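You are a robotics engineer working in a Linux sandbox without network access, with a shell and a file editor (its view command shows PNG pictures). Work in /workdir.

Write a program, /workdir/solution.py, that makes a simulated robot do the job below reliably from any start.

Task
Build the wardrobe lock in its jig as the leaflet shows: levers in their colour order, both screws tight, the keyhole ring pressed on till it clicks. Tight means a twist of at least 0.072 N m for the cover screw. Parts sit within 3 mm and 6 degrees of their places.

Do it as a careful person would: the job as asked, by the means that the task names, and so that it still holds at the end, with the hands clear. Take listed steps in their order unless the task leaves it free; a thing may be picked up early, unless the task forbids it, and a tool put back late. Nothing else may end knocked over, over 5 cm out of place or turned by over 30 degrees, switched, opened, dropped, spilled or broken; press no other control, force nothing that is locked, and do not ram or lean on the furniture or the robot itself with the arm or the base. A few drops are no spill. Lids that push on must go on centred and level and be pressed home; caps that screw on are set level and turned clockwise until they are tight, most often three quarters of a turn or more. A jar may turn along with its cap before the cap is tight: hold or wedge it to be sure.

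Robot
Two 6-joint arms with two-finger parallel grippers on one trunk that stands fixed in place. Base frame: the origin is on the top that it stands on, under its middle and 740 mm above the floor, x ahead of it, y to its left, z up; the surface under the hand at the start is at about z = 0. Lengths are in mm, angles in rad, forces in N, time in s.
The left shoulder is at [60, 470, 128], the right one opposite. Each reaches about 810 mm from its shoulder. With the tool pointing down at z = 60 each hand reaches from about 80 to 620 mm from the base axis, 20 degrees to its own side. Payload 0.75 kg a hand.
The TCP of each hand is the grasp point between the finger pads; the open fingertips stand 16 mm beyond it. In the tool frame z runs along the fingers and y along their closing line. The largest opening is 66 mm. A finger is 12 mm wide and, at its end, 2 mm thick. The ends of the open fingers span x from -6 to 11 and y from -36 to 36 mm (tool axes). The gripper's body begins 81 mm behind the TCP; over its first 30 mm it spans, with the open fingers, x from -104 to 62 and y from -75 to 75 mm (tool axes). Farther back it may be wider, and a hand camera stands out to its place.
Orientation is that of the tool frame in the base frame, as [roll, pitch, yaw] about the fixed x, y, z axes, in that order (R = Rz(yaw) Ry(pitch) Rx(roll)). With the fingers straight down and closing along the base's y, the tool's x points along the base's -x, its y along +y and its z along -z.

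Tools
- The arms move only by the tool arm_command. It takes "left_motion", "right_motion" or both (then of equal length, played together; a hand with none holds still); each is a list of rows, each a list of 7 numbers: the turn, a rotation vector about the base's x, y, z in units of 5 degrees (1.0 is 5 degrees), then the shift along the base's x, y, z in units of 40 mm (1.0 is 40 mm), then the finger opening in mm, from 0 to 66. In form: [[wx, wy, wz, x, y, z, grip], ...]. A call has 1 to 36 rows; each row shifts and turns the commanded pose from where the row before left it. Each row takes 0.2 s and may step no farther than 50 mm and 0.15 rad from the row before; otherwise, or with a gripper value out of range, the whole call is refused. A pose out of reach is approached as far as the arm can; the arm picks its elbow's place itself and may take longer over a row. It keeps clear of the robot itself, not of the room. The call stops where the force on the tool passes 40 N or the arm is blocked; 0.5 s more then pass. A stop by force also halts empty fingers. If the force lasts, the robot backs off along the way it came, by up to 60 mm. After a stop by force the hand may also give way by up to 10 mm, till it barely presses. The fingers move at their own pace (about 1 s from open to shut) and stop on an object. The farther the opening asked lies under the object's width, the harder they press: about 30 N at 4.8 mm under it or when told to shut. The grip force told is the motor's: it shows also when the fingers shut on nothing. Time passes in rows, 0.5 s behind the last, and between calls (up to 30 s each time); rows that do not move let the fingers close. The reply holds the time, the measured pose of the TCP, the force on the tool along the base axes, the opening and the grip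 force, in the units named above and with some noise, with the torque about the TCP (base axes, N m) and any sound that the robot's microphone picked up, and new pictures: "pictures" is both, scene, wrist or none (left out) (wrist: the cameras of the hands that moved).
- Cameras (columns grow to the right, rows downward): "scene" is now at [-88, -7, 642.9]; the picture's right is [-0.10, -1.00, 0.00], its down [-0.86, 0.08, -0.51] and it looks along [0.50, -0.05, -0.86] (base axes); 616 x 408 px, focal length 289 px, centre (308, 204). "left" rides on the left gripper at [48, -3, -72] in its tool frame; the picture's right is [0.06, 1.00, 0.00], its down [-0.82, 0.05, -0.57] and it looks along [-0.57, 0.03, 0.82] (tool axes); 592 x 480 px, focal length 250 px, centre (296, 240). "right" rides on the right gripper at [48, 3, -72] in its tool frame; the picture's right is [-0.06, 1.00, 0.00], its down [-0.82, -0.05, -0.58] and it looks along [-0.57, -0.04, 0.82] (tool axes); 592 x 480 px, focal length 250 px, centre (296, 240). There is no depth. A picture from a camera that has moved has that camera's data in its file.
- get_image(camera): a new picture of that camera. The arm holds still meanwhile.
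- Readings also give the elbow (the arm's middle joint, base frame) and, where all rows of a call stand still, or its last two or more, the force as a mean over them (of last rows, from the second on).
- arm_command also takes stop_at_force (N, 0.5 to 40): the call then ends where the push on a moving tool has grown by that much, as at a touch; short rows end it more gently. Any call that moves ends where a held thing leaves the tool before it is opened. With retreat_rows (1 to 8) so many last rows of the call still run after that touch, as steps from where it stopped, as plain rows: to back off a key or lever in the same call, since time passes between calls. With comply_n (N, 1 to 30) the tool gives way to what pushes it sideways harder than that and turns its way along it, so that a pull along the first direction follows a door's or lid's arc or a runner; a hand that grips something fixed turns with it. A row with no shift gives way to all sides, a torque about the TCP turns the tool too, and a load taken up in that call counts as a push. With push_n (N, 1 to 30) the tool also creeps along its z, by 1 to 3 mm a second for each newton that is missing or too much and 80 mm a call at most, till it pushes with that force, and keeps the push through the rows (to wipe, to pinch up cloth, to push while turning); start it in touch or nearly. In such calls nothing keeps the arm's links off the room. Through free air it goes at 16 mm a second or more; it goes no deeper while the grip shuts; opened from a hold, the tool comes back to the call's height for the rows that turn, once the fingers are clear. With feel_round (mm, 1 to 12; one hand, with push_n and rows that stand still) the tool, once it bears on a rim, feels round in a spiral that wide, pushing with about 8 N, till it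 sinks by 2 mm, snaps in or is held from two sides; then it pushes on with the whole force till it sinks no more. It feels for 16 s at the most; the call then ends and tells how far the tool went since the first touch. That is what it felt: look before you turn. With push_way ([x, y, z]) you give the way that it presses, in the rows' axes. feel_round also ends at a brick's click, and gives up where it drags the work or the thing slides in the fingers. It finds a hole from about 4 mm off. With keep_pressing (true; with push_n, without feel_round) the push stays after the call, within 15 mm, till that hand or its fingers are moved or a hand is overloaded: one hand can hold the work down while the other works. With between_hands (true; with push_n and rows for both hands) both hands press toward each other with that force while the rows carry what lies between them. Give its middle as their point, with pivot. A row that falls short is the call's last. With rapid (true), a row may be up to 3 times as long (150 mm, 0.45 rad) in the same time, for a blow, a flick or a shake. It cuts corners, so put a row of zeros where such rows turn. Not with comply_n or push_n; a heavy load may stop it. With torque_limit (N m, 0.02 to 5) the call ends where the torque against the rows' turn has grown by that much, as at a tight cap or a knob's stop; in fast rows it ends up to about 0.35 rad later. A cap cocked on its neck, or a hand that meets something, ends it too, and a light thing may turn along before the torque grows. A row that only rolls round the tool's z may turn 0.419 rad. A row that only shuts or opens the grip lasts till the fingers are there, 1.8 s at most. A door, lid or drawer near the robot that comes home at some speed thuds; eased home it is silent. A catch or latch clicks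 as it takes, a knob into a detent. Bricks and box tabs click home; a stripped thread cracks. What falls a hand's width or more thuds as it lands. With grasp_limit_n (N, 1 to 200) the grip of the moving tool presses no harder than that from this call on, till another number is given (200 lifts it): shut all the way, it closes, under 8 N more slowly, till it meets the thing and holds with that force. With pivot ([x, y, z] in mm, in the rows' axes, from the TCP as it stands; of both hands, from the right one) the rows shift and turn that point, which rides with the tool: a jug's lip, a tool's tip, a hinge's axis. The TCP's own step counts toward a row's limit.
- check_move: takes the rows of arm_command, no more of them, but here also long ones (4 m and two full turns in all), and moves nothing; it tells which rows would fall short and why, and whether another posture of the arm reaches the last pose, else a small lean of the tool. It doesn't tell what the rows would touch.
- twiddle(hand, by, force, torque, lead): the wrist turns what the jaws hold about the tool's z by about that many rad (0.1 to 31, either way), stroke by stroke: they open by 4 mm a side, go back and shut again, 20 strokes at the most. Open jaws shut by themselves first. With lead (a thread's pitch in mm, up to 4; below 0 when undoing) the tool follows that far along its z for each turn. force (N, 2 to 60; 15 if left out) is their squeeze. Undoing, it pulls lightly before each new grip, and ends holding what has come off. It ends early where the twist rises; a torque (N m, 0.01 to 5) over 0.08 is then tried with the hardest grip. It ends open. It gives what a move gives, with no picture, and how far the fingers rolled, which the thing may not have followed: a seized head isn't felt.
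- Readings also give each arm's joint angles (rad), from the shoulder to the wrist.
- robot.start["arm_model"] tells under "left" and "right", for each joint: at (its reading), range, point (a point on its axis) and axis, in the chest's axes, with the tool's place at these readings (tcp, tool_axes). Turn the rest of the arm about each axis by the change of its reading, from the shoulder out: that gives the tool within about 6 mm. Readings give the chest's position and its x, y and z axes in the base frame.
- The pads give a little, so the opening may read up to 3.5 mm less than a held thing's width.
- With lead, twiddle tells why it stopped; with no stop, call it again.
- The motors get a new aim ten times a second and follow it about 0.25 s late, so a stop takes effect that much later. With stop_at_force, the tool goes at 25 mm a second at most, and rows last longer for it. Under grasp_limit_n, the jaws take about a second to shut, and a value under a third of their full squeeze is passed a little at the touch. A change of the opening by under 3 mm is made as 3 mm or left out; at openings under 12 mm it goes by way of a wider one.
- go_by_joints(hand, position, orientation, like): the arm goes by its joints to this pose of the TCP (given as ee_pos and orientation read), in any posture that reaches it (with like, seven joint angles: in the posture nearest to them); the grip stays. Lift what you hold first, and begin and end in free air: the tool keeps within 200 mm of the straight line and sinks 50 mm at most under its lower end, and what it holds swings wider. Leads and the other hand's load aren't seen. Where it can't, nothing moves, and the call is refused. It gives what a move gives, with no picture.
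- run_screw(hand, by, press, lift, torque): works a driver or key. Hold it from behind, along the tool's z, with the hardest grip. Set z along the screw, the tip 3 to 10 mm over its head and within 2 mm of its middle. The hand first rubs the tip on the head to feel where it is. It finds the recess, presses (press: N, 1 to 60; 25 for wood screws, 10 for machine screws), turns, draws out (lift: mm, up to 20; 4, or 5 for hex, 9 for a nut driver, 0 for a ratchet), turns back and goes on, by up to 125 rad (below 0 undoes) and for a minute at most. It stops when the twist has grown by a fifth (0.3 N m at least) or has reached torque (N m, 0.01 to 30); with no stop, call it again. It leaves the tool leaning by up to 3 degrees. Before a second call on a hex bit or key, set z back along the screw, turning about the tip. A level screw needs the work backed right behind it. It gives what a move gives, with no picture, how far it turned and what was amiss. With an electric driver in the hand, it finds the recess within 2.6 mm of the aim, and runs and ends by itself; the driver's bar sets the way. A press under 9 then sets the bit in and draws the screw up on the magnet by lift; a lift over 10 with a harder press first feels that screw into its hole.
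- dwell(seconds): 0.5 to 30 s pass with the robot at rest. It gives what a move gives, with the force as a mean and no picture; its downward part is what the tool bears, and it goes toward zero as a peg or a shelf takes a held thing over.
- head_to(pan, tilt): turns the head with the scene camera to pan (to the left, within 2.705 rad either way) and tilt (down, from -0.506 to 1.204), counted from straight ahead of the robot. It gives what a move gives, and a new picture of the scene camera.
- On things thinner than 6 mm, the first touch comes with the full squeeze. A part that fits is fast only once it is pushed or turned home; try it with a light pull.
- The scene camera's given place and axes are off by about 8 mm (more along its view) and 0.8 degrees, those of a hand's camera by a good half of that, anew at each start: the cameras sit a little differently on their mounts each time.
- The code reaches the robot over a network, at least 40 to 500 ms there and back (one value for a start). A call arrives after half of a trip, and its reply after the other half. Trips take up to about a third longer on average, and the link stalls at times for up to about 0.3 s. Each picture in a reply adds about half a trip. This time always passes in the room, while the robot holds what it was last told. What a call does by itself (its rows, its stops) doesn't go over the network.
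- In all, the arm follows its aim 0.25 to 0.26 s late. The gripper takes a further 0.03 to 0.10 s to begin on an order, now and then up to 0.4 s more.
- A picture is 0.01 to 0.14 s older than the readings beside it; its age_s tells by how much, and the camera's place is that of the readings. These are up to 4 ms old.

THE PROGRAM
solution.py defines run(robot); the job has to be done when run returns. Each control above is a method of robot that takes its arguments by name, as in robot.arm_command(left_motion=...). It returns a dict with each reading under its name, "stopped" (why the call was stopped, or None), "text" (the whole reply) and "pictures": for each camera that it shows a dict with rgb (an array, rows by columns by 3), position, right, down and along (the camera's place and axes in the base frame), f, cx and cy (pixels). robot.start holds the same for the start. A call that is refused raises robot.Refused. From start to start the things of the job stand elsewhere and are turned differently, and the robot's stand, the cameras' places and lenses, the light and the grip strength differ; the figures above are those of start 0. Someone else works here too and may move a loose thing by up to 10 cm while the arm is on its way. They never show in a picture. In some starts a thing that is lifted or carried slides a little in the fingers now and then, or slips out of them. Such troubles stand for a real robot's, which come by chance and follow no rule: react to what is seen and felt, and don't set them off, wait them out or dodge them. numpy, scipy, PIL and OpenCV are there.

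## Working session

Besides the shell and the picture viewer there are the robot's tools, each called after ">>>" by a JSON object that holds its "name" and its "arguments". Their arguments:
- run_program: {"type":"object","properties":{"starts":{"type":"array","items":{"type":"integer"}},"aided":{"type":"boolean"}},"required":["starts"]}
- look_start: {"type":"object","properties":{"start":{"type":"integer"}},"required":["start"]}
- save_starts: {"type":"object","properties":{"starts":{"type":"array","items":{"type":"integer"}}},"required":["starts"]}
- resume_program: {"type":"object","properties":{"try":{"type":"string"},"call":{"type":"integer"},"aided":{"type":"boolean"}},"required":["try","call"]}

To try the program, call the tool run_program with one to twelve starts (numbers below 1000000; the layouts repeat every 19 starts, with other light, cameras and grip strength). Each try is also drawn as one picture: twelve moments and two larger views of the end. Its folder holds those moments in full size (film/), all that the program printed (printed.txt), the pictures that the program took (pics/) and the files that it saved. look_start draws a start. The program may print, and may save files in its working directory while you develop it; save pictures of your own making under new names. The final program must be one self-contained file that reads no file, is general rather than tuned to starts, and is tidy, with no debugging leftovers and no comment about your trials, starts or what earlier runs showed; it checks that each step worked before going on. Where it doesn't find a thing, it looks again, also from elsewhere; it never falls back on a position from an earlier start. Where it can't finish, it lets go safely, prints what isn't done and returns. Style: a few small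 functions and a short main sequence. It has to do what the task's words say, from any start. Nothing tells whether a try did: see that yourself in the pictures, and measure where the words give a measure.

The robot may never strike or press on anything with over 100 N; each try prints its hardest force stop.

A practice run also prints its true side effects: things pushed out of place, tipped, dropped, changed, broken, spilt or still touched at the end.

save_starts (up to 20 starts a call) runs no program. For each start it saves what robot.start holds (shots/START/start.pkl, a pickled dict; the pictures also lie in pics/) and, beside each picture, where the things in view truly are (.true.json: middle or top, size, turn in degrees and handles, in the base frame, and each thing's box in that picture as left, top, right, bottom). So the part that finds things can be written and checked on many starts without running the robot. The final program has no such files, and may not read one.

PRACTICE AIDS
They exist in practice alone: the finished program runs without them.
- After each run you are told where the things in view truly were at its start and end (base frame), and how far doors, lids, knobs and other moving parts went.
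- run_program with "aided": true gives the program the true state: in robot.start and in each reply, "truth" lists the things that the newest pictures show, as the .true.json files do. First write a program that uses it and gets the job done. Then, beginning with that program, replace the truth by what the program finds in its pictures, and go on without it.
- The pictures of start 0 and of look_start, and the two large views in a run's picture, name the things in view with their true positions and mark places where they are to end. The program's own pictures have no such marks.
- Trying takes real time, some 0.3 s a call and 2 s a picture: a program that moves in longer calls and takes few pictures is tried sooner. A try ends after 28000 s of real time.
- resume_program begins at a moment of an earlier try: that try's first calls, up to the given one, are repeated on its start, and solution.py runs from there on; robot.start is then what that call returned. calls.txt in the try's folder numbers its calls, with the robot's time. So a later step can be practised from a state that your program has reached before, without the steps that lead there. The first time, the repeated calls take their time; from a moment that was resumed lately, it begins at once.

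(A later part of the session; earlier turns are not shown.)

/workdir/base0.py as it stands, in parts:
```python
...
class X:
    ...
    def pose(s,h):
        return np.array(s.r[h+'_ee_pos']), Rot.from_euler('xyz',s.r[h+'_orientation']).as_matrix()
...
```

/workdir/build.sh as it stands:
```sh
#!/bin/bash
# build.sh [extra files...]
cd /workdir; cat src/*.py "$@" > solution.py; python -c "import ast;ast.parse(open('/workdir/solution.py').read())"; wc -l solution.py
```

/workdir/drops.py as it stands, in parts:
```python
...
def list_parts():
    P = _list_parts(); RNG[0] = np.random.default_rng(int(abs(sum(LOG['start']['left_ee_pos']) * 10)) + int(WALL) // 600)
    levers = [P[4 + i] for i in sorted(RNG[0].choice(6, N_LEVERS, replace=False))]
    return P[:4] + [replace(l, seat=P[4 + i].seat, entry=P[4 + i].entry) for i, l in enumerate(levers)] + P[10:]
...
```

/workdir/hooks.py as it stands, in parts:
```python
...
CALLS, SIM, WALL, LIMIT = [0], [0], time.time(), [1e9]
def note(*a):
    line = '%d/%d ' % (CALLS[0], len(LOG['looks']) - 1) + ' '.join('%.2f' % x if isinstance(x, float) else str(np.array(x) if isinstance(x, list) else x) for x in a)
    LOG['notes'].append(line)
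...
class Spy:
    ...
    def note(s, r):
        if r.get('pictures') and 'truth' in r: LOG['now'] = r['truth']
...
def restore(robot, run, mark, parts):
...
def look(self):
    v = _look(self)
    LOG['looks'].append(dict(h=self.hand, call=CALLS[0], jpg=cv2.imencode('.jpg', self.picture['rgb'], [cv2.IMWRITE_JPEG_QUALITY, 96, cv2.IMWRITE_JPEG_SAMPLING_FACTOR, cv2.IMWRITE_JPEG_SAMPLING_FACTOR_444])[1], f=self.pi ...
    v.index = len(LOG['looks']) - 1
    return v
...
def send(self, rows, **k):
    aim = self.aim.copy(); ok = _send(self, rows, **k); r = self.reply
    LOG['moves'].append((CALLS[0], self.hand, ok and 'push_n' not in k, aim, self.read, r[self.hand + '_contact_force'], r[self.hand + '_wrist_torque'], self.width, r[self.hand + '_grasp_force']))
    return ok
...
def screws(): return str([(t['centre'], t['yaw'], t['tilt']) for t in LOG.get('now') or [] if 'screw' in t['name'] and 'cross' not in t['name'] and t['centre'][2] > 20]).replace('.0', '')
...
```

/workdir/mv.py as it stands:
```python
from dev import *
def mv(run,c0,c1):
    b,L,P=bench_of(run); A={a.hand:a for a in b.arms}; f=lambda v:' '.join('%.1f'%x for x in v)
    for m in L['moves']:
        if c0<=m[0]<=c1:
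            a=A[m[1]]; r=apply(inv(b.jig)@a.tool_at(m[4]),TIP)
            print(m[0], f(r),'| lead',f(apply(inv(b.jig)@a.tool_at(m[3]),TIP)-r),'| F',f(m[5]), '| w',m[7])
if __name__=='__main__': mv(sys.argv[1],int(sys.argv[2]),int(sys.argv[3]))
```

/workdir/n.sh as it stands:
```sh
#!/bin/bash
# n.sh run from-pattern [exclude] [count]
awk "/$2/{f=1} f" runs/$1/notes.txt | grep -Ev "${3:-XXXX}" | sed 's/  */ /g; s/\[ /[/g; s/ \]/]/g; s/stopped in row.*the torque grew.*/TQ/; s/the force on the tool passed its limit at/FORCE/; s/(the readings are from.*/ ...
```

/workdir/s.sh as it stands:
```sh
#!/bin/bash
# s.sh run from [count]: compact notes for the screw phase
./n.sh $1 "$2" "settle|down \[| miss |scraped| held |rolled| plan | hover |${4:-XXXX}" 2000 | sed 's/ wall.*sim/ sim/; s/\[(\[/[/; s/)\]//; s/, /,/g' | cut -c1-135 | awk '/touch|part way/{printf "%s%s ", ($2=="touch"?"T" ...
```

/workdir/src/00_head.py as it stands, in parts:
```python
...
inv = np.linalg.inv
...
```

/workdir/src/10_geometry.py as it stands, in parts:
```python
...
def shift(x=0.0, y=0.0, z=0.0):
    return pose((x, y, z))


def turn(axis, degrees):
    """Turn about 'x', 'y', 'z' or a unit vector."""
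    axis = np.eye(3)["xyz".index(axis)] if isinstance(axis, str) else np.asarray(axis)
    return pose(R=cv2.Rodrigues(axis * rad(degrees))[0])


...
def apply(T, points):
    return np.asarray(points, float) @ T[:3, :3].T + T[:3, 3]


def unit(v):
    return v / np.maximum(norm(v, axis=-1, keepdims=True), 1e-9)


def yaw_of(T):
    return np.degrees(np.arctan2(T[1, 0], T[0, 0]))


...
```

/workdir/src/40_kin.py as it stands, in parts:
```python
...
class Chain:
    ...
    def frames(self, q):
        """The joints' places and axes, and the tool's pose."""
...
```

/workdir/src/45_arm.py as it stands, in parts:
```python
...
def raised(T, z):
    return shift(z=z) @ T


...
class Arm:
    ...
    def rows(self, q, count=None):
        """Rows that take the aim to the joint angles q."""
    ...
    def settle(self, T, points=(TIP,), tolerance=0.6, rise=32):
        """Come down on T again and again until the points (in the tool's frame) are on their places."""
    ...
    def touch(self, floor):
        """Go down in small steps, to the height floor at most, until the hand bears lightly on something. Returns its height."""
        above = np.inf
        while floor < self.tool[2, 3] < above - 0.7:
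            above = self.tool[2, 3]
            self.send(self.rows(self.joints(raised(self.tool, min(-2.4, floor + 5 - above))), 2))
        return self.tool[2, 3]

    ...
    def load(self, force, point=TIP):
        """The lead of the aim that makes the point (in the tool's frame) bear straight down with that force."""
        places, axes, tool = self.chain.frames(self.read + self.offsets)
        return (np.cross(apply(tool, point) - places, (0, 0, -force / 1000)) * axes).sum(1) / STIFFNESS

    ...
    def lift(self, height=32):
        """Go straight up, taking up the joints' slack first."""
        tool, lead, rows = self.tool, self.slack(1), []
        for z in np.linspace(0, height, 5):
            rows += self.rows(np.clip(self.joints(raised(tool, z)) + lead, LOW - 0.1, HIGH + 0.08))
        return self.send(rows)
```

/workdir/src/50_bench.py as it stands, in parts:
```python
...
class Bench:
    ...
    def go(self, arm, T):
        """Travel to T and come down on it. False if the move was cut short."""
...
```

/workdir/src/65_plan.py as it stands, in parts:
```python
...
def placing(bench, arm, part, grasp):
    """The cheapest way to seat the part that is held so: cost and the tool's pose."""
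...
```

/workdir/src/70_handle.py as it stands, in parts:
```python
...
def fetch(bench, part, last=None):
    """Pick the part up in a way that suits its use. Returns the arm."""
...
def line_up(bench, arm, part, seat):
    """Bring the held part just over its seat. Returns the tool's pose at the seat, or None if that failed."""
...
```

```bash
cd /workdir && python mv.py 060_start11 327 365 | cut -d'|' -f1-3 | paste - - | sed 's/ | lead /|/g; s/ | F /|/g'; python mv.py 060_start11 488 510 | cut -d'|' -f1-3 | paste - - | sed 's/ | lead /|/g; s/ | F /|/g'; grep -E "^(32[0-9]|48[0-9])/" runs/060_start11/notes.txt | grep held | cut -c1-120;  grep -E "^(311|470)/" runs/060_start11/notes.txt | grep plan; python - <<'E'
import pickle,numpy as np
for r in ('060_start1','060_start11','058_start10','055_start13'):
    L=pickle.load(open('/workdir/runs/%s/log.pkl'%r,'rb')); print(r,np.median([m[8] for m in L['moves'] if 7.4<m[7]<8.1]))
E
```

```text
327 38.5 -19.0 39.8|0.2 -0.2 0.6|0.2 -5.5 4.4 	328 38.4 -18.8 33.6|0.1 -0.2 -0.9|1.0 -5.1 5.2 
329 38.2 -18.4 33.1|0.2 -0.5 -1.9|0.0 -7.5 6.8 	330 38.2 -18.3 33.1|1.2 -0.2 -1.9|-1.6 1.2 4.7 
331 38.5 -17.9 33.1|1.8 -0.4 -1.8|-3.9 19.3 4.3 	332 38.8 -17.7 33.2|2.4 -0.3 -1.9|-2.7 8.1 6.2 
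333 40.8 -17.0 33.0|1.3 -0.6 -1.7|-1.8 0.7 5.3 	334 40.8 -16.9 33.0|2.3 -0.5 -1.7|-1.3 2.0 6.3 
335 42.5 -16.5 31.5|1.4 -0.6 -0.2|0.0 -4.1 5.6 	336 42.4 -16.5 31.0|0.1 -0.0 -1.9|-2.8 4.2 5.7 
337 42.4 -16.5 31.0|-0.9 -0.3 -1.9|-0.7 2.1 5.5 	338 41.7 -16.6 31.0|-1.0 -0.5 -1.9|-0.4 0.0 4.5 
339 41.0 -16.6 31.0|-1.3 -0.8 -2.0|-2.0 9.7 3.2 	340 38.7 -17.1 30.9|0.1 -0.6 -1.8|-2.7 14.4 2.7 
341 38.6 -17.2 30.9|0.1 0.1 -2.4|-1.5 -0.4 4.8 	342 39.2 -16.8 30.8|0.5 -0.0 -2.3|-1.2 -2.9 7.8 
343 39.2 -16.8 30.8|1.4 0.3 -2.3|-3.4 5.5 6.4 	344 40.1 -16.7 31.0|1.4 0.4 -2.5|-1.1 -4.3 8.0 
345 41.0 -16.5 31.1|1.4 0.5 -2.5|-2.6 -2.4 8.5 	346 41.4 -16.4 31.1|1.9 0.7 -2.5|-3.4 -2.3 9.6 
347 41.6 -16.2 30.8|2.6 0.8 -2.3|-2.8 4.6 8.0 	348 42.6 -15.8 30.9|2.6 0.7 -2.3|-3.2 3.7 8.7 
349 42.7 -15.6 30.8|-0.1 -0.2 -2.3|-2.5 3.7 6.1 	350 42.7 -15.7 30.8|-1.0 -0.4 -2.4|-0.5 -8.8 7.4 
351 42.0 -15.9 30.7|-1.3 -0.5 -2.2|-1.3 8.8 4.1 	352 41.6 -15.9 30.7|-1.7 -0.8 -2.2|-0.9 8.6 3.7 
353 41.6 -15.9 30.7|-2.6 -1.1 -2.3|1.1 -8.9 6.3 	354 40.0 -16.4 30.8|-2.0 -0.9 -2.4|0.0 6.1 5.3 
355 39.8 -16.3 30.9|0.2 -0.1 -2.5|0.4 -5.3 7.0 	356 39.0 -16.8 38.4|4.4 0.5 23.5|-0.6 3.7 -7.0 
357 39.6 -20.3 41.0|-0.5 -0.2 -0.6|0.6 -5.6 4.7 	358 39.0 -21.1 38.4|0.2 0.6 2.0|0.6 -7.2 4.0 
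359 40.1 -20.9 41.2|-0.9 0.5 -0.8|0.7 -5.4 4.7 	360 39.5 -20.4 41.5|-0.4 -0.1 -1.1|0.4 -5.3 4.8 
361 39.3 -20.0 32.8|0.2 -0.4 -0.1|-0.3 -5.9 6.1 	362 39.4 -19.4 32.8|-0.1 -0.6 -2.4|0.2 -8.8 8.9 
363 39.4 -19.0 32.8|0.8 -0.8 -2.4|-0.5 0.0 8.0 	364 39.8 -15.6 31.3|1.4 -3.8 -0.8|3.3 -11.0 7.9 
365 38.9 -13.8 27.6|0.9 -1.8 1.3|0.3 -8.1 5.1 	
488 -44.2 -15.3 40.1|0.0 0.2 0.8|-0.6 2.5 4.3 	489 -44.6 -14.9 34.3|0.4 -0.4 -1.1|-1.1 6.4 7.6 
490 -44.7 -14.6 34.3|0.1 -0.3 -2.4|-1.7 -6.1 5.4 	491 -44.8 -14.6 34.3|1.2 -0.3 -2.4|-1.1 5.1 5.9 
492 -45.2 -14.0 34.1|2.5 -0.9 -2.2|-0.4 6.2 6.2 	493 -44.2 -14.1 34.3|2.5 -0.8 -2.4|-0.1 0.1 5.2 
494 -43.7 -14.0 34.3|3.0 -0.8 -2.4|0.1 1.4 5.2 	495 -40.5 -14.1 32.1|0.8 -0.8 -0.1|-2.4 -14.8 3.8 
496 -40.5 -13.4 32.2|-0.1 -0.7 -2.5|-2.2 1.8 6.6 	497 -41.6 -13.0 32.0|0.1 -1.1 -2.4|-2.0 4.2 6.4 
498 -42.4 -12.2 31.8|-0.1 -1.9 -2.2|-0.2 10.1 8.4 	499 -42.6 -12.1 31.8|-0.9 -2.0 -2.2|-1.7 -10.9 5.8 
500 -43.4 -11.0 31.7|-1.0 -3.1 -2.1|-0.8 7.7 8.6 	501 -43.3 -10.8 31.7|-0.1 -0.1 -2.4|-1.8 6.3 6.6 
502 -43.7 -10.3 31.7|1.2 -0.7 -2.3|-1.6 10.9 7.3 	503 -43.4 -9.6 31.5|1.9 -1.4 -2.1|1.0 17.5 8.2 
504 -41.5 -9.1 31.3|1.1 -1.9 -2.0|0.9 -3.2 5.1 	505 -41.4 -9.1 31.3|1.9 -1.9 -2.0|0.5 1.9 5.4 
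506 -40.8 -9.2 31.4|2.3 -1.8 -2.1|0.0 -2.8 5.0 	507 -40.1 -9.9 31.3|2.6 -1.1 -1.9|0.0 -12.2 3.8 
508 -40.0 -10.0 31.3|3.5 -1.0 -1.9|1.0 7.6 3.7 	509 -39.0 -12.8 31.3|3.5 1.7 -1.9|-0.3 -7.4 3.6 
510 -39.1 -12.8 31.4|0.0 0.1 -2.5|-1.1 -0.5 5.4 	
323/76  held 0.72 26 [-0.4  0.2 -0.1 -0.   0.   0. ] [([286, -20, 55], -123, 2)]
326/77  held 0.72 27 [-0.   0.1  0.   0.   0.   0. ] [([286, -21, 50], -122, 2)]
481/107  held 0.74 24 [ 0.   0.2 -0.   0.  -0.   0. ] [([285, -20, 37], -136, 0), ([285, 61, 52], 149, 6)]
486/108  held 0.77 24 [ 0.1  0.   0.   0.  -0.   0. ] [([285, -20, 37], -136, 0), ([286, 61, 50], 150, 6)]
311/74  plan left 3.28 40.00 [-0.3 -1.6  9.6] 8.60
470/105  plan right 1.24 45.00 [-0.  -1.8  9.7] 8.60
060_start1 33.0
060_start11 31.0
058_start10 25.1
055_start13 33.0
```

```bash
cd /workdir && cat > exp.py <<'E'


def _run(robot):
    parts = list_parts(); screw = parts[11]; LIMIT[0] = 600
    bench = restore(robot, '060_start11', 'cover secured', parts); bench.built.pop(screw, None)
    arm = fetch(bench, screw, shift(440, -294, 0))
    tool = placing(bench, arm, screw, inv(arm.held))[1]
    seat = screw.seat @ turn("z", yaw_of(inv(bench.jig) @ tool @ arm.held))
    bench.go(arm, raised(tool, 18))
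    goal = line_up(bench, arm, screw, seat)
    tip = arm.held[:3, 3]; Y = unit(goal[:3, 1] * (1, 1, 0)); X = np.cross(Y, (0, 0, 1)); B = np.array([X, Y, (0, 0, 1)])
    def at(): return B @ (apply(arm.tool, tip) - apply(goal, tip))
    places, axes, _ = arm.chain.frames(arm.read + arm.offsets); J = B @ np.cross(axes, apply(arm.tool, tip) - places).T
    note(arm.hand, np.degrees(arm.read), 'J', J.round().astype(int).T.tolist().__repr__(), 'load', J @ arm.load(1, tip))
    def probe(x, F, n, step):
        arm.settle(raised(pose(x * X - 2.8 * Y) @ goal, 11.7), [tip], tolerance=0.5, rise=20); out = [at()]
        level = arm.touch(goal[2, 3] - 1); out.append(at())
        turns = np.r_[0, 0, 0, np.linalg.pinv(J[:, 3:5]) @ (0, 1, 0), 0]
        arm.send(arm.rows(arm.read + arm.load(F, tip))); out.append(at())
        for _ in range(n):
            arm.send(arm.rows(arm.aim + step * turns, int(step))); out.append(at())
            if arm.tool[2, 3] < level - 0.8:
                arm.touch(level - 4); out.append(at()); break
        arm.lift(12); arm.look()
        note('PROBE', x, F, *out, screws())
    for x, F, n, step in [(4., 2., 4, 2), (4., 3.5, 4, 2), (0., 2., 4, 2), (0., 3.5, 4, 2), (0., 2., 1, 7), (0., 3.5, 1, 7), (1., 2., 4, 2), (-1., 2., 4, 2), (1., 3.5, 1, 7), (-1., 3.5, 1, 7), (0., 1., 4, 2)]: probe(x, F, n, step)
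E
./build.sh hooks.py exp.py; ./n.sh 060_start1 "453.89" "settle|down \[" 46 | cut -c1-100 | awk '/rolled/{printf "%s%s%s:%s ", $3,","$4",",$5,$6; n=1; next} {if(n)print ""; n=0; print}'; ./s.sh 060_start14 "done key barrel" 30 "again"
```

```text
2063 solution.py
453/89 inspect screwdriver False 0.61 tilt 87.52 [-9.7 -1.4 -3.4] 
453/89 plan right 5.69 87.00 [-7.3 -3.2 164.6] 31.30
455/90 hover 0.66 355 [1. -0.9 -1.3]
461/90 grip 1.46 32.90 [-0.7 0.4 -2.8]
465/90 swung [4. -3.3 13.4 -0.4 2.4 0.5] 31.50
469/91 driver 0.66 219 [-11.6 -0.1 170.2] [3.5 -0.2 5.9]
475/92 driver 0.59 219 [-10.4 -1.3 167.8] [4.2 0.1 3.4]
475/92 tip [-1.6 -0. 10.3]
477/93 driver 0.66 223 [-10. -1. 168.8] [3.9 0.1 4.3]
477/93 tip [0.5 0.3 6.]
[-0.9,1.,0.8]:0.11 [-1.,1.,0.8]:0.09 [-1.1,-0.3,0.9]:0.17 [-0.7,-0.7,1.]:0.22 [0.7,-2.3,1.]:0.29 [1.3,-4.7,1.]:0.37 
506/94 stroke 2 [([184, -27, 55], -12, 14), ([189, 54, 42], 179, 14)]
509/95 driver 0.58 217 [-16.5 -7. 168.2] [4.2 -0. 4.6]
509/95 tip [-8.6 -2.6 10.5]
513/96 driver 0.64 220 [-16.5 -7.3 167.9] [4.3 0.1 4.4]
513/96 tip [-0.5 0.5 7.4]
[0.5,-2.1,1.4]:0.03 [3.7,-3.3,1.2]:0.02 
524/97 stroke 2 [([184, -29, 42], -7, 6), ([185, 53, 33], -176, 6)]
527/98 driver 0.64 217 [-15.7 -6.2 168.9] [3.8 -0.1 5.1]
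527/98 tip [1.2 -0.4 12.6]
531/99 driver 0.64 216 [-16. -6.2 168.7] [4. -0.1 5.]
531/99 tip [0.1 0.2 10.1]
[2.3,3.9,8.]:-0.05 [3.,3.5,8.2]:0.06 [3.5,2.8,8.3]:-0.01 [3.5,2.,8.3]:-0.05 [3.8,0.7,8.2]:-0.02 [4.2,-0.6,8.2]:-0.05 
544/100 stroke 2 [([184, -33, 42], -7, 6), ([184, 49, 33], -176, 6)]
547/101 driver 0.67 217 [-20.9 -6.5 167.4] [4.4 -0.1 4.5]
547/101 tip [-2.2 -5.1 10.1]
549/102 driver 0.63 219 [-20.8 -6. 167.5] [4.3 0. 4.5]
549/102 tip [-0.2 -0.2 6.6]
[2.,-3.5,-3.8]:0.01 [4.,-4.7,-3.7]:0.01 
556/103 stroke 2 [([185, -38, 43], -5, 7), ([183, 43, 33], -174, 7)]
559/104 driver 0.62 218 [-19.7 -7. 167.8] [4.3 0.1 4.7]
559/104 tip [-0.6 1.5 12.4]
564/105 driver 0.58 216 [-19.4 -6.7 167.9] [4.2 0.1 4.8]
564/105 tip [1.2 0.2 10.7]
178/41 ==== done key barrel sim 418
182/43 inspect guide sleeve False 0.64 tilt 0.57 [2.6 -3.6 -0.6] 
188/46 refit guide sleeve 0.05 tilt 1.50 [-11.2 66.6 -0.9] [406,167,9],65,0
191/47 change 0.63 [294. 148. 23.5]
195/49 inspect guide sleeve True 0.25 tilt 93.97 [-94.2 -39.3 1.] [406,167,9],65,0
195/49 change 0.31 [400. 164. 23.5]
199/51 inspect guide sleeve True 0.64 tilt 4.62 [1.2 -3.7 -0.8] [406,167,9],65,0
205/54 refit guide sleeve 0.68 tilt 3.97 [1.5 -4.1 -1.6] [406,167,9],65,0
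208/55 change 0.66 [406. 164. 23.5]
208/55 inspect guide sleeve True 0.72 tilt 2.02 [1.4 -3.9 -0.8] [406,167,9],65,0
208/55 change 0.65 [296. 146. 23.5]
212/57 inspect guide sleeve True 0.38 tilt 90.31 [308.2 144.4 26.4] []
215/58 change 0.65 [292. 148. 23.5]
215/58 inspect guide sleeve True 0.31 tilt 93.18 [-94. -39. 2.4] [406,167,9],65,0
215/58 change 0.27 [398. 162. 23.5]
219/60 inspect guide sleeve True 0.70 tilt 4.20 [1.3 -3.5 -1.4] [406,167,9],65,0
223/61 change 0.26 [400. 158. 23.5]
223/61 inspect guide sleeve True 0.69 tilt 2.31 [0.8 -3.3 -0.2] [406,167,9],65,0
223/61 change 0.13 [390. 136. 23.5]
228/63 inspect guide sleeve True 0.66 tilt 1.39 [1. -3.9 -0.9] [406,167,9],65,0
231/64 change 0.23 [396. 24. 23.5]
235/66 inspect guide sleeve True 0.13 tilt 90.38 [20.1 -143.7 -6.5] [406,167,9],65,0
235/66 change 0.17 [394. 80. 23.5]
239/68 inspect guide sleeve True 0.12 tilt 32.04 [12.6 -79.3 -8.1] [406,167,9],65,0
265/79 inspect guide sleeve False 0.66 tilt 0.29 [0.9 -3.8 -0.3] 
269/81 inspect guide sleeve False 0.25 tilt 0.15 [239.8 233.5 18.2] 
273/83 inspect guide sleeve False 0.19 tilt 0.03 [-58. 24.9 -0.8] 
305/97 inspect guide sleeve False 0.68 tilt 0.19 [0.8 -3.7 -0.7] 
305/97 inspect guide sleeve True 0.73 tilt 2.60 [0.9 -3.7 -0.4] [406,167,9],65,0
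310/99 inspect guide sleeve False 0.33 tilt 0.06 [-157.1 -511.8 -0.2] 
```

>>> {"name": "resume_program", "arguments": {"try": "060_start11", "call": 307, "aided": true}}

```text
start 11: the program ran to its end; ended at 820 s after 74 calls; force stops 0; side effects: lk screw1 is still touched; picture: runs/061_start11/film.png
truly, at the start (base frame, mm): lock case middle [268.0, -181.0, 27.0], turned -146.0 degrees; lock bolt middle [363.0, -189.0, 31.0], turned -90.0 degrees; guide sleeve middle [488.0, 88.0, 9.0], turned -96.0 degrees; key barrel middle [203.0, 160.0, 14.0], turned 97.0 degrees; red lock lever middle [406.0, 311.0, 23.0], turned -92.0 degrees; white lock lever middle [282.0, 208.0, 23.0], turned -90.0 degrees; blue lock lever middle [347.0, 309.0, 23.0], turned -84.0 degrees; purple lock lever middle [401.0, 203.0, 23.0], turned -91.0 degrees; green lock lever middle [280.0, 308.0, 23.0], turned -90.0 degrees; black lock lever middle [341.0, 208.0, 23.0], turned -90.0 degrees; lock cover middle [429.0, -193.0, 23.0], turned -91.0 degrees; cover screw middle [492.0, 256.0, 4.0], turned -82.0 degrees; keyhole ring middle [508.0, -236.0, 4.0], turned -108.0 degrees; lock leaflet middle [629.0, 31.0, 133.0], turned -90.0 degrees; cross screwdriver middle [251.0, -364.0, 15.0], turned 7.0 degrees; new spring middle [293.0, 560.0, 20.0], turned -90.0 degrees
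truly, at the end (base frame, mm): lock case middle [303.0, 20.0, 27.0], turned -90.0 degrees; lock bolt middle [314.0, 32.0, 24.0], turned -90.0 degrees; key barrel middle [287.0, 19.0, 29.0], turned 172.0 degrees; red lock lever middle [406.0, 311.0, 23.0], turned -92.0 degrees; white lock lever middle [282.0, 208.0, 23.0], turned -90.0 degrees; blue lock lever middle [347.0, 309.0, 23.0], turned -84.0 degrees; purple lock lever middle [401.0, 203.0, 23.0], turned -91.0 degrees; green lock lever middle [280.0, 308.0, 23.0], turned -90.0 degrees; black lock lever middle [341.0, 208.0, 23.0], turned -90.0 degrees; lock cover middle [303.0, 19.0, 34.0], turned -88.0 degrees; cover screw middle [289.0, -18.0, 42.0], turned 157.0 degrees; keyhole ring middle [508.0, -236.0, 4.0], turned -108.0 degrees; new spring middle [293.0, 560.0, 20.0], turned -90.0 degrees; lock leaflet middle [629.0, 31.0, 133.0], turned -90.0 degrees; bridge plate middle [333.0, 740.0, 92.0], turned -90.0 degrees; cross screwdriver middle [251.0, -364.0, 15.0], turned 7.0 degrees
~~~~~~~~~~~~~~~~~~~^^^^^^^^^^^^^^^^^^^^^^^^^^^^^^^^^^^^^^^^^^^^^^^^^^^^^^^^^^^^^^
  File "solution.py", line 1996, in call
    r = getattr(s._r, name)(**k); CALLS[0] += 1; s.note(r); assert time.time() - WALL < LIMIT[0], 'dev time limit'; SIM[0] = r.get('time_s', SIM[0])
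                                                                   ^^^^^^^^^^^^^^^^^^^^^^^^^^^^^
AssertionError: dev time limit

cpu 3 looks 23 calls 74
```

```bash
cd /workdir && ./n.sh 061_start11 "." "settle|down \[| miss |held|hover" 30 | cut -c1-200
```

```text
5/12 refit first screw 0.67 tilt 71.99 [-4.1 3.5 2.4] [([440, -294, 4], 4, 75)]
5/12 plan right 0.91 40.00 [-0. -1.6 9.6] 8.60
13/13 grip -0.19 7.80 [-1.4 0.9 0.9]
25/18 right [80.1 43.3 64.7 -40.6 87.7 -67.3] J [[503, 28, 0], [-26, 79, -486], [-83, 250, -238], [156, 94, -125], [-71, 200, 62], [0, -3, 0]] load [0.3 0.4 -1.4]
35/19 PROBE 4.00 2.00 [3.9 -3.1 11.4] [3.4 -3.1 7.1] [3.3 -3.1 7.] [3.3 -2.9 7.] [2.7 -1.7 7.] [2.7 -0.6 6.8] [2.1 2.4 6.8] [([282, -24, 46], 154, 3)]
46/20 PROBE 4.00 3.50 [4.5 -3. 12.2] [3.8 -3.6 6.9] [3.7 -3.7 6.8] [3.6 -3.7 6.8] [3.1 -2.5 6.9] [2.9 -0.1 6.7] [2.8 1.1 6.6] [([282, -23, 45], 154, 4)]
58/21 PROBE 0.00 2.00 [0.3 -2.3 10.] [-0.2 -3.1 6.9] [-0.5 -3.2 6.9] [-0.5 -2.7 6.9] [-0.6 -2.6 6.9] [-0.5 1.4 4.8] [-0.8 1.5 4.8] [([286, -24, 46], 154, 4)]
70/22 PROBE 0.00 3.50 [-0.3 -3.1 13.7] [-1.2 -3.9 6.8] [-1.3 -4.2 6.7] [-1.4 -4.2 6.7] [-1.5 -3.7 6.7] [-2. -1.9 6.6] [-2.1 2.2 4.5] [-2.4 1.5 4.5] [([287, -24, 47], 154,
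```

```bash
cd /workdir && ls && wc -l src/*.py && cat build.sh && cat drops.py && cat hooks.py
```

```text
arm0.py
arm1.py
base0.py
build.sh
cases.py
dev.py
drops.py
ds.py
dump.py
exp.py
exp0.py
exp_reduced.py
fit_bolt.py
fit_case.py
fit_driver.py
fit_finger.py
fit_lever.py
fit_screw.py
gt.pkl
gt.py
hooks.py
kin0.py
last.sh
mont.py
mv.py
n.sh
names.py
pics
plot.py
res.py
runs
s.sh
shots
solution.py
src
src_ctx10
src_ctx5
src_ctx6
src_ctx7
src_ctx8
src_ctx9
start0
sub.py
t.py
t2.py
tdriver.py
tints.pkl
tp.py
tplan.py
trec.py
tsc.py
tscrew.py
tscrew2.py
up.py
v
   22 src/00_head.py
   47 src/10_geometry.py
  111 src/20_shape.py
   30 src/22_loft.py
   68 src/25_parts.py
  102 src/27_catalog.py
  176 src/30_view.py
   48 src/32_search.py
   57 src/35_fingers.py
   59 src/40_kin.py
  212 src/45_arm.py
  123 src/50_bench.py
  109 src/55_calibrate.py
  173 src/60_find.py
   80 src/65_plan.py
  304 src/70_handle.py
   51 src/80_driver.py
  144 src/85_fasten.py
   51 src/90_main.py
 1967 total
#!/bin/bash
# build.sh [extra files...]
cd /workdir; cat src/*.py "$@" > solution.py; python -c "import ast;ast.parse(open('/workdir/solution.py').read())"; wc -l solution.py


# ---- reduced job with deliberate drops (development only)
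DROP_RATE, N_LEVERS, FAST, LIMIT[0] = 0, 0, False, 2700
_list_parts, _put, _drive, _calibrate, _run_down = list_parts, put, drive, calibrate, run_down
RNG, DROPPED = [None], set()
def list_parts():
    P = _list_parts(); RNG[0] = np.random.default_rng(int(abs(sum(LOG['start']['left_ee_pos']) * 10)) + int(WALL) // 600)
    levers = [P[4 + i] for i in sorted(RNG[0].choice(6, N_LEVERS, replace=False))]
    return P[:4] + [replace(l, seat=P[4 + i].seat, entry=P[4 + i].entry) for i, l in enumerate(levers)] + P[10:]
def maybe_drop(bench, arm, part, T):
    r = RNG[0]
    if part.name in DROPPED: return
    DROPPED.add(part.name)
    if r.random() > DROP_RATE * (0.4 if part.shape in (CASE, COVER) else 1): return
    aside = r.normal(0, r.choice([2, 2, 20, 40]), 2)
    T = shift(*aside, r.uniform(0, 30) if norm(aside) < 8 else 32) @ T
    if not within_reach(arm.joints(raised(T, 32))): return
    bench.go(arm, T)
    last, arm.held = arm.tool @ arm.held, None
    arm.grip(part.width + 12); note('#### DROP', part.name, aside, last[2, 3])
    raise Slipped(arm, last)
def put(bench, arm, part):
    maybe_drop(bench, arm, part, raised(placing(bench, arm, part, inv(arm.held))[1], part.entry + 10))
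    return _put(bench, arm, part)
def drive(bench, arm, loose):
    if loose and DROP_RATE:
        stand_driver(bench, arm)
        maybe_drop(bench, arm, DRIVER, raised(arm.tool, -20))
    if FAST and loose:
        for s in loose: aim_driver(bench, arm, s); arm.lift(22)
        loose.clear()
    _drive(bench, arm, loose)
def run_down(bench, screw):
    if FAST and 'second' in screw.name: return True
    return _run_down(bench, screw)


# ---- development hooks
import pickle, time, traceback, os
np.set_printoptions(precision=1, suppress=True, linewidth=170)
LOG = dict(looks=[], truth={}, notes=[], marks={}, moves=[])
CALLS, SIM, WALL, LIMIT = [0], [0], time.time(), [1e9]
def note(*a):
    line = '%d/%d ' % (CALLS[0], len(LOG['looks']) - 1) + ' '.join('%.2f' % x if isinstance(x, float) else str(np.array(x) if isinstance(x, list) else x) for x in a)
    LOG['notes'].append(line)
def _truths(part):
    key = {'case': 'lock case', 'bolt': 'lock bolt', 'cover': 'lock cover', 'screwdriver': 'cross screwdriver'}.get(part.name, 'cover screw' if 'screw' in part.name else part.name.replace(' lever', ' lock lever'))
    return [t for t in LOG.get('now') or [] if t['name'] == key]
def true(part): return [(t['centre'], t['yaw'], t['tilt']) for t in _truths(part)].__repr__().replace('.0', '')
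def err(part, T):
    p = part.shape.points; c = apply(T, (p.min(0) + p.max(0)) / 2 + [0, 0, -1 if part.shape is COVER or 'lever' in part.name else 0])
    return min([c - t['centre'] for t in _truths(part)], key=norm, default=c)
def state(bench):
    return dict(jig=bench.jig, leaflets=bench.leaflets, built={p.name: T for p, T in bench.built.items()},
                arms=[(a.offsets, a.mount, a.aim, a.opening) for a in bench.arms], views=[v.index for v in bench.views], lock_views=[v.index for v in bench.lock_views], call=CALLS[0])
def checkpoint(bench, name):
    LOG['marks'][name] = state(bench); note('==== done', name, 'wall %.0f cpu %.0f sim %.0f' % (time.time() - WALL, time.process_time(), SIM[0]))
class Spy:
    def __init__(s, robot): s._r = robot; s.start = robot.start; s.Refused = robot.Refused; s.note(robot.start)
    def note(s, r):
        if r.get('pictures') and 'truth' in r: LOG['now'] = r['truth']
    def __getattr__(s, name):
        def call(**k):
            r = getattr(s._r, name)(**k); CALLS[0] += 1; s.note(r); assert time.time() - WALL < LIMIT[0], 'dev time limit'; SIM[0] = r.get('time_s', SIM[0])
            if r['stopped'] or 'out of reach' in r['text']: note('   !!', name, r['stopped'], [l for l in r['text'].split('\n') if 'out of reach' in l].__repr__())
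            for l in r['text'].split('\n'):
                if l.startswith(('sound', 'heard')) or 'microphone' in l: note('   ))', l)
            return r
        return call
def restore(robot, run, mark, parts):
    L = pickle.load(open('/workdir/runs/%s/log.pkl' % run, 'rb')); S = L['marks'][mark]
    b = Bench(SimpleNamespace(start=L['start'])); b.robot = robot; b.jig, b.leaflets = S['jig'], S['leaflets']
    LOG['start'] = L['start']; LOG['bench'] = b
    for a, (a.offsets, a.mount, a.aim, a.opening) in [(a, x) for a, x in zip(b.arms, S['arms'])]: a.robot, a.reply = robot, robot.start; a.aim, a.opening = a.read, min(66, a.width)
    b.built = {p: S['built'][p.name] for p in parts if p.name in S['built']}
    for i in S['views'] + S['lock_views']:
        l = L['looks'][i]; LOG['looks'].append(l)
        v = View(dict(rgb=cv2.imdecode(l['jpg'], 1), f=l['f'], cx=296, cy=240, right=[1, 0, 0], down=[0, 1, 0], along=[0, 0, 1], position=[0, 0, 0]), l['camera'])
        mask_fingers(v, l['tool'], l['width']); v.index = len(LOG['looks']) - 1; v.tool, v.arm = l['tool'], b.arms[l['h'] == 'left']
        (b.views if i in S['views'] else b.lock_views).append(v)
    return b
_look = Arm.look
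def look(self):
    v = _look(self)
    LOG['looks'].append(dict(h=self.hand, call=CALLS[0], jpg=cv2.imencode('.jpg', self.picture['rgb'], [cv2.IMWRITE_JPEG_QUALITY, 96, cv2.IMWRITE_JPEG_SAMPLING_FACTOR, cv2.IMWRITE_JPEG_SAMPLING_FACTOR_444])[1], f=self.picture['f'], camera=v.camera, tool=self.tool, width=self.width, truth=LOG.get('now')))
    v.index = len(LOG['looks']) - 1
    return v
Arm.look = look
_send = Arm.send
def send(self, rows, **k):
    aim = self.aim.copy(); ok = _send(self, rows, **k); r = self.reply
    LOG['moves'].append((CALLS[0], self.hand, ok and 'push_n' not in k, aim, self.read, r[self.hand + '_contact_force'], r[self.hand + '_wrist_torque'], self.width, r[self.hand + '_grasp_force']))
    return ok
Arm.send = send
_run = run
def run(robot):
    t = time.process_time(); LOG['start'] = robot.start
    try: _run(Spy(robot))
    except Exception: print(traceback.format_exc()[-400:])
    print('cpu %.0f' % (time.process_time() - t), 'looks', len(LOG['looks']), 'calls', CALLS[0])
    if 'bench' in LOG: LOG['end'] = state(LOG.pop('bench'))
    pickle.dump(LOG, open('log.pkl', 'wb')); open('notes.txt', 'w').write('\n'.join(LOG['notes']) + '\n')
def screws(): return str([(t['centre'], t['yaw'], t['tilt']) for t in LOG.get('now') or [] if 'screw' in t['name'] and 'cross' not in t['name'] and t['centre'][2] > 20]).replace('.0', '')
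def extra(r): return ' | '.join(l for l in r['text'].split('\n') if not l.startswith(('time_s', 'left_', 'right_', 'chest', 'head', 'left joints', 'right joints')))
def tw(T): return to_twist(T) * [1, 1, 1, 57.3, 57.3, 57.3]
```

```bash
cd /workdir && cat src/00_head.py src/45_arm.py
```

```text
"""Builds the six-lever wardrobe lock in its jig.

Every part is found by fitting its edges to the hand cameras' pictures. The jig is the
world's reference: seeing it calibrates each arm, and every part is steered onto its
seat by measuring the held part and the jig in the same picture.
Lengths are in mm. Poses are 4x4 matrices.
"""
from copy import copy
from dataclasses import dataclass, replace
from functools import cache, cached_property
from itertools import product
from types import SimpleNamespace

import cv2
import numpy as np
from scipy.interpolate import PchipInterpolator
from scipy.optimize import least_squares
from scipy.spatial.transform import Rotation

inv = np.linalg.inv
norm = np.linalg.norm
rad = np.radians


# ---------------------------------------------------------------- the arms

LOW = np.array([-0.9, -0.3, 0.5, -1.4, 0.3, -2.93])
HIGH = np.array([2.3, 1.12, 2.9, 1.4, 2.05, 2.93])
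WIND_UP = np.array([0.012, 0.02, 0, 0.015, 0, 0.015])  # loads the joints that hardly turn on the way down
SLACK = np.array([0.005, 0.028, 0.018, 0.008, 0.011, 0.008])  # what friction swallows when a joint turns back
STIFFNESS = np.array([150, 260, 300, 57, 85, 50])  # N m / rad
OPEN = 66


class Unfinished(Exception):
    """The job cannot be taken further."""


class Slipped(Exception):
    """A held thing has left the fingers. The arguments are the arm and the thing's last pose."""


def within_reach(q):
    return bool((q > LOW).all() and (q < HIGH).all())


def raised(T, z):
    return shift(z=z) @ T


def backed(T, z):
    """The tool's pose raised by z. If its closing line is steep, it is drawn back along the pads."""
    closing = T[:3, 1] * (0.26 < abs(T[2, 1]) < 0.85)
    way = (0, 0, 1) - closing * closing[2]
    return pose(z * way / way[2]) @ T


class Arm:
    """One arm. Joint angles are as the motors read them; poses are true ones, once calibrated."""

    def __init__(self, robot, hand):
        self.robot, self.hand, self.reply, self.clicked = robot, hand, robot.start, False
        self.chain, self.offsets, self.opening = Chain(robot.start, hand), np.zeros(6), OPEN
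        self.back = np.ones(6)  # the way that each joint would turn to undo the last descent
        self.held = None  # the pose of the held thing in the tool's frame
        self.aim, self.picture = self.read, robot.start["pictures"][hand]
        self.mount = inv(self.tool) @ View(self.picture).camera
        self.home = self.joints(shift(380, -420 * self.chain.sense, 230) @ DOWN)

    @property
    def read(self):
        R = Rotation.from_euler("xyz", self.reply[self.hand + "_orientation"]).as_matrix()
        return self.chain.joints(pose(self.reply[self.hand + "_ee_pos"], R))

    @property
    def tool(self):
        return self.tool_at(self.read)

    @property
    def width(self):
        return self.reply[self.hand + "_width"]

    @property
    def twist(self):
        """The torque against a clockwise turn of the hand."""
        return -self.chain.tool(self.read)[:3, 2] @ self.reply[self.hand + "_wrist_torque"]

    def tool_at(self, q):
        return self.chain.tool(q + self.offsets)

    def joints(self, T):
        return self.chain.joints(T) - self.offsets

    def rows(self, q, count=None):
        """Rows that take the aim to the joint angles q."""
        def steps(n):
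            poses = [self.chain.tool(between) for between in np.linspace(self.aim, q, n + 1)]
            return np.array([np.r_[to_twist(b @ inv(a))[3:] / rad(5), (b - a)[:3, 3] / 40]
                             for a, b in zip(poses, poses[1:])])
        longest = norm(steps(6).reshape(6, 2, 3), axis=2).max(0)
        rows = steps(max(count or 1, int(6 * (longest / (1.55, 0.9)).max()) + 1))
        self.aim = np.array(q)
        return [[*row, self.opening] for row in rows.tolist()]

    def rest(self, count=1):
        return [[0.0] * 6 + [self.opening]] * count

    def send(self, rows, **options):
        """Play the rows. False if they were cut short; the aim is then where the arm stands."""
        for first in range(0, len(rows), 36):
            self.reply = self.robot.arm_command(**{self.hand + "_motion": rows[first:first + 36]}, **options)
            self.clicked |= any("heard" in line and ("snap" in line or "click" in line) for line in self.reply["text"].split("\n"))
            if self.reply["stopped"] or "out of reach" in self.reply["text"]:
                self.aim = self.read
                if self.held is not None and "left the tool" in self.reply["text"]:
                    last, self.held = self.tool @ self.held, None
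                    raise Slipped(self, last)
                return False
        return True

    def grip(self, opening):
        self.opening = float(np.clip(opening, 0, OPEN))
        self.send(self.rest(2))

    def look(self):
        self.picture = self.robot.get_image(camera=self.hand)["pictures"][self.hand]
        return self.view()

    def view(self):
        view = View(self.picture, self.tool @ self.mount)
        view.arm, view.tool = self, self.tool
        mask_fingers(view, view.tool, self.width)
        return view

    def descent(self, T, rise):
        """Rows that come down on T from above, with every joint loaded the way it will go on."""
        top, middle, end = (self.joints(backed(T, z)) for z in (rise, 0.55 * rise, 0))
        self.back = np.where(middle > end - 1e-6, 1, -1)
        return self.rows(top + WIND_UP * self.back, 2) + self.rest() + self.rows(middle, 2) + self.rows(end, 4)

    def settle(self, T, points=(TIP,), tolerance=0.6, rise=32):
        """Come down on T again and again until the points (in the tool's frame) are on their places."""
        for attempt in range(6):
            if not self.send(self.descent(T, rise)):
                return False
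            miss = apply(self.tool, points) - apply(T, points)
            aside = norm(miss[:, :2], axis=1).max()
            if aside < tolerance * (1 + 0.15 * attempt) and -4 < miss[0, 2] < 6 or attempt and aside > 6:
                break
            self.aim += (self.read - self.aim) * max(1 / (attempt + 1.3), 0.4)
        note('  settle', attempt + 1, miss[0])  #D
        self.aim = self.read
        return aside < 6

    def circle(self, radius):
        """Rows that swing the fingertips once round a circle by the wrist alone."""
        start, middle = self.aim, self.aim + SLACK * self.back * (0, 0, 0, 0.5, 0.5, 0)
        turns = [np.array([0, 0, 0, a, b, 0]) / self.chain.hand for a, b in arc(0, 0, radius)[::2]]
        return sum((self.rows(middle + turned) for turned in turns), []) + self.rows(start)

    def lower(self, T, free=0, search=False):
        """Go straight down to T's height, stepwise from free mm above it, or until the hand is held up.

        With search, a hand that is held up circles ever wider for a way in. Returns the height that is left.
        """
        left, lag, circles = self.tool[2, 3] - T[2, 3], 0, 0
        trace = [left]  #D
        while left > 0.8 and (circles < 5 if search else lag < 3.5):
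            step = max(left - free, np.clip(left, 1.6, 2.5)) if lag < 1 else 2 if lag < 3.5 else 0.6
            rows = self.rows(self.joints(backed(self.tool_at(self.aim), -step)), int(step / 4) + 1)
            circles = (circles + 1) * (search and lag > 2)
            if not self.send(rows + (self.circle(0.7 + 0.7 * circles) if circles else [])):
                return self.tool[2, 3] - T[2, 3]
            before, left, free = left, self.tool[2, 3] - T[2, 3], np.inf
            borne = self.reply[self.hand + "_contact_force"][2]
            lag = max(0, lag + 0.65 * min(step, 2.5) - (before - left), (borne - 11) / 3)
            trace.append(left)  #D
        note('   down', trace)  #D
        return left

    def touch(self, floor):
        """Go down in small steps, to the height floor at most, until the hand bears lightly on something. Returns its height."""
        above = np.inf
        while floor < self.tool[2, 3] < above - 0.7:
            above = self.tool[2, 3]
            self.send(self.rows(self.joints(raised(self.tool, min(-2.4, floor + 5 - above))), 2))
        return self.tool[2, 3]

    def scrape(self, by, point):
        """Draw the point (in the tool's frame) along by the wrist alone, bit by bit. True as soon as it sinks."""
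        start = apply(self.tool, point)
        places, axes, _ = self.chain.frames(self.read + self.offsets)
        turns = np.linalg.pinv(np.cross(axes, start - places)[3:5].T) @ unit(by)
        for _ in range(int(norm(by)) + 5):
            self.send(self.rows(self.aim + np.r_[0, 0, 0, turns, 0]))
            moved = apply(self.tool, point) - start
            if moved[2] < -0.8 or moved @ by > by @ by:
                break
        note('   scraped', moved)  #D
        return moved[2] < -0.8

    def load(self, force, point=TIP):
        """The lead of the aim that makes the point (in the tool's frame) bear straight down with that force."""
        places, axes, tool = self.chain.frames(self.read + self.offsets)
        return (np.cross(apply(tool, point) - places, (0, 0, -force / 1000)) * axes).sum(1) / STIFFNESS

    def spin(self, opening, by):
        """Move the fingers, then turn the hand briskly clockwise by that many rad."""
        self.grip(opening)
        row = [*(self.chain.tool(self.aim)[:3, 2] * by / 16 / rad(5)).tolist(), 0, 0, 0, self.opening]
        self.aim[5] += by * self.chain.sense
        self.send([row] * 16, rapid=True)

    def rolling(self, by, point):
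        """Rows that turn the hand clockwise by that many rad, about the line from the wrist to the point."""
        axis, count = unit(np.add(point, (0, 0, self.chain.hand))), int(abs(by) / 0.135) + 1
        step = pose(point) @ from_twist(np.r_[0, 0, 0, axis * by / count]) @ inv(pose(point))
        return sum((self.rows(self.joints(self.tool_at(self.aim) @ step)) for _ in range(count)), [])

    def slack(self, share):
        """The lead of the aim that takes up so much of the joints' friction on the way up."""
        way = np.tanh((self.joints(raised(self.tool, 10)) - self.read) / 0.003)
        return share * SLACK * way + (1 - way ** 2) * (self.aim - self.read)

    def rest_on_friction(self):
        """Stop pulling downward, so that a jolt does not let the hand sink."""
        self.send(self.rows(self.read + self.slack(0.5)))

    def lift(self, height=32):
        """Go straight up, taking up the joints' slack first."""
        tool, lead, rows = self.tool, self.slack(1), []
        for z in np.linspace(0, height, 5):
            rows += self.rows(np.clip(self.joints(raised(tool, z)) + lead, LOW - 0.1, HIGH + 0.08))
        return self.send(rows)
```

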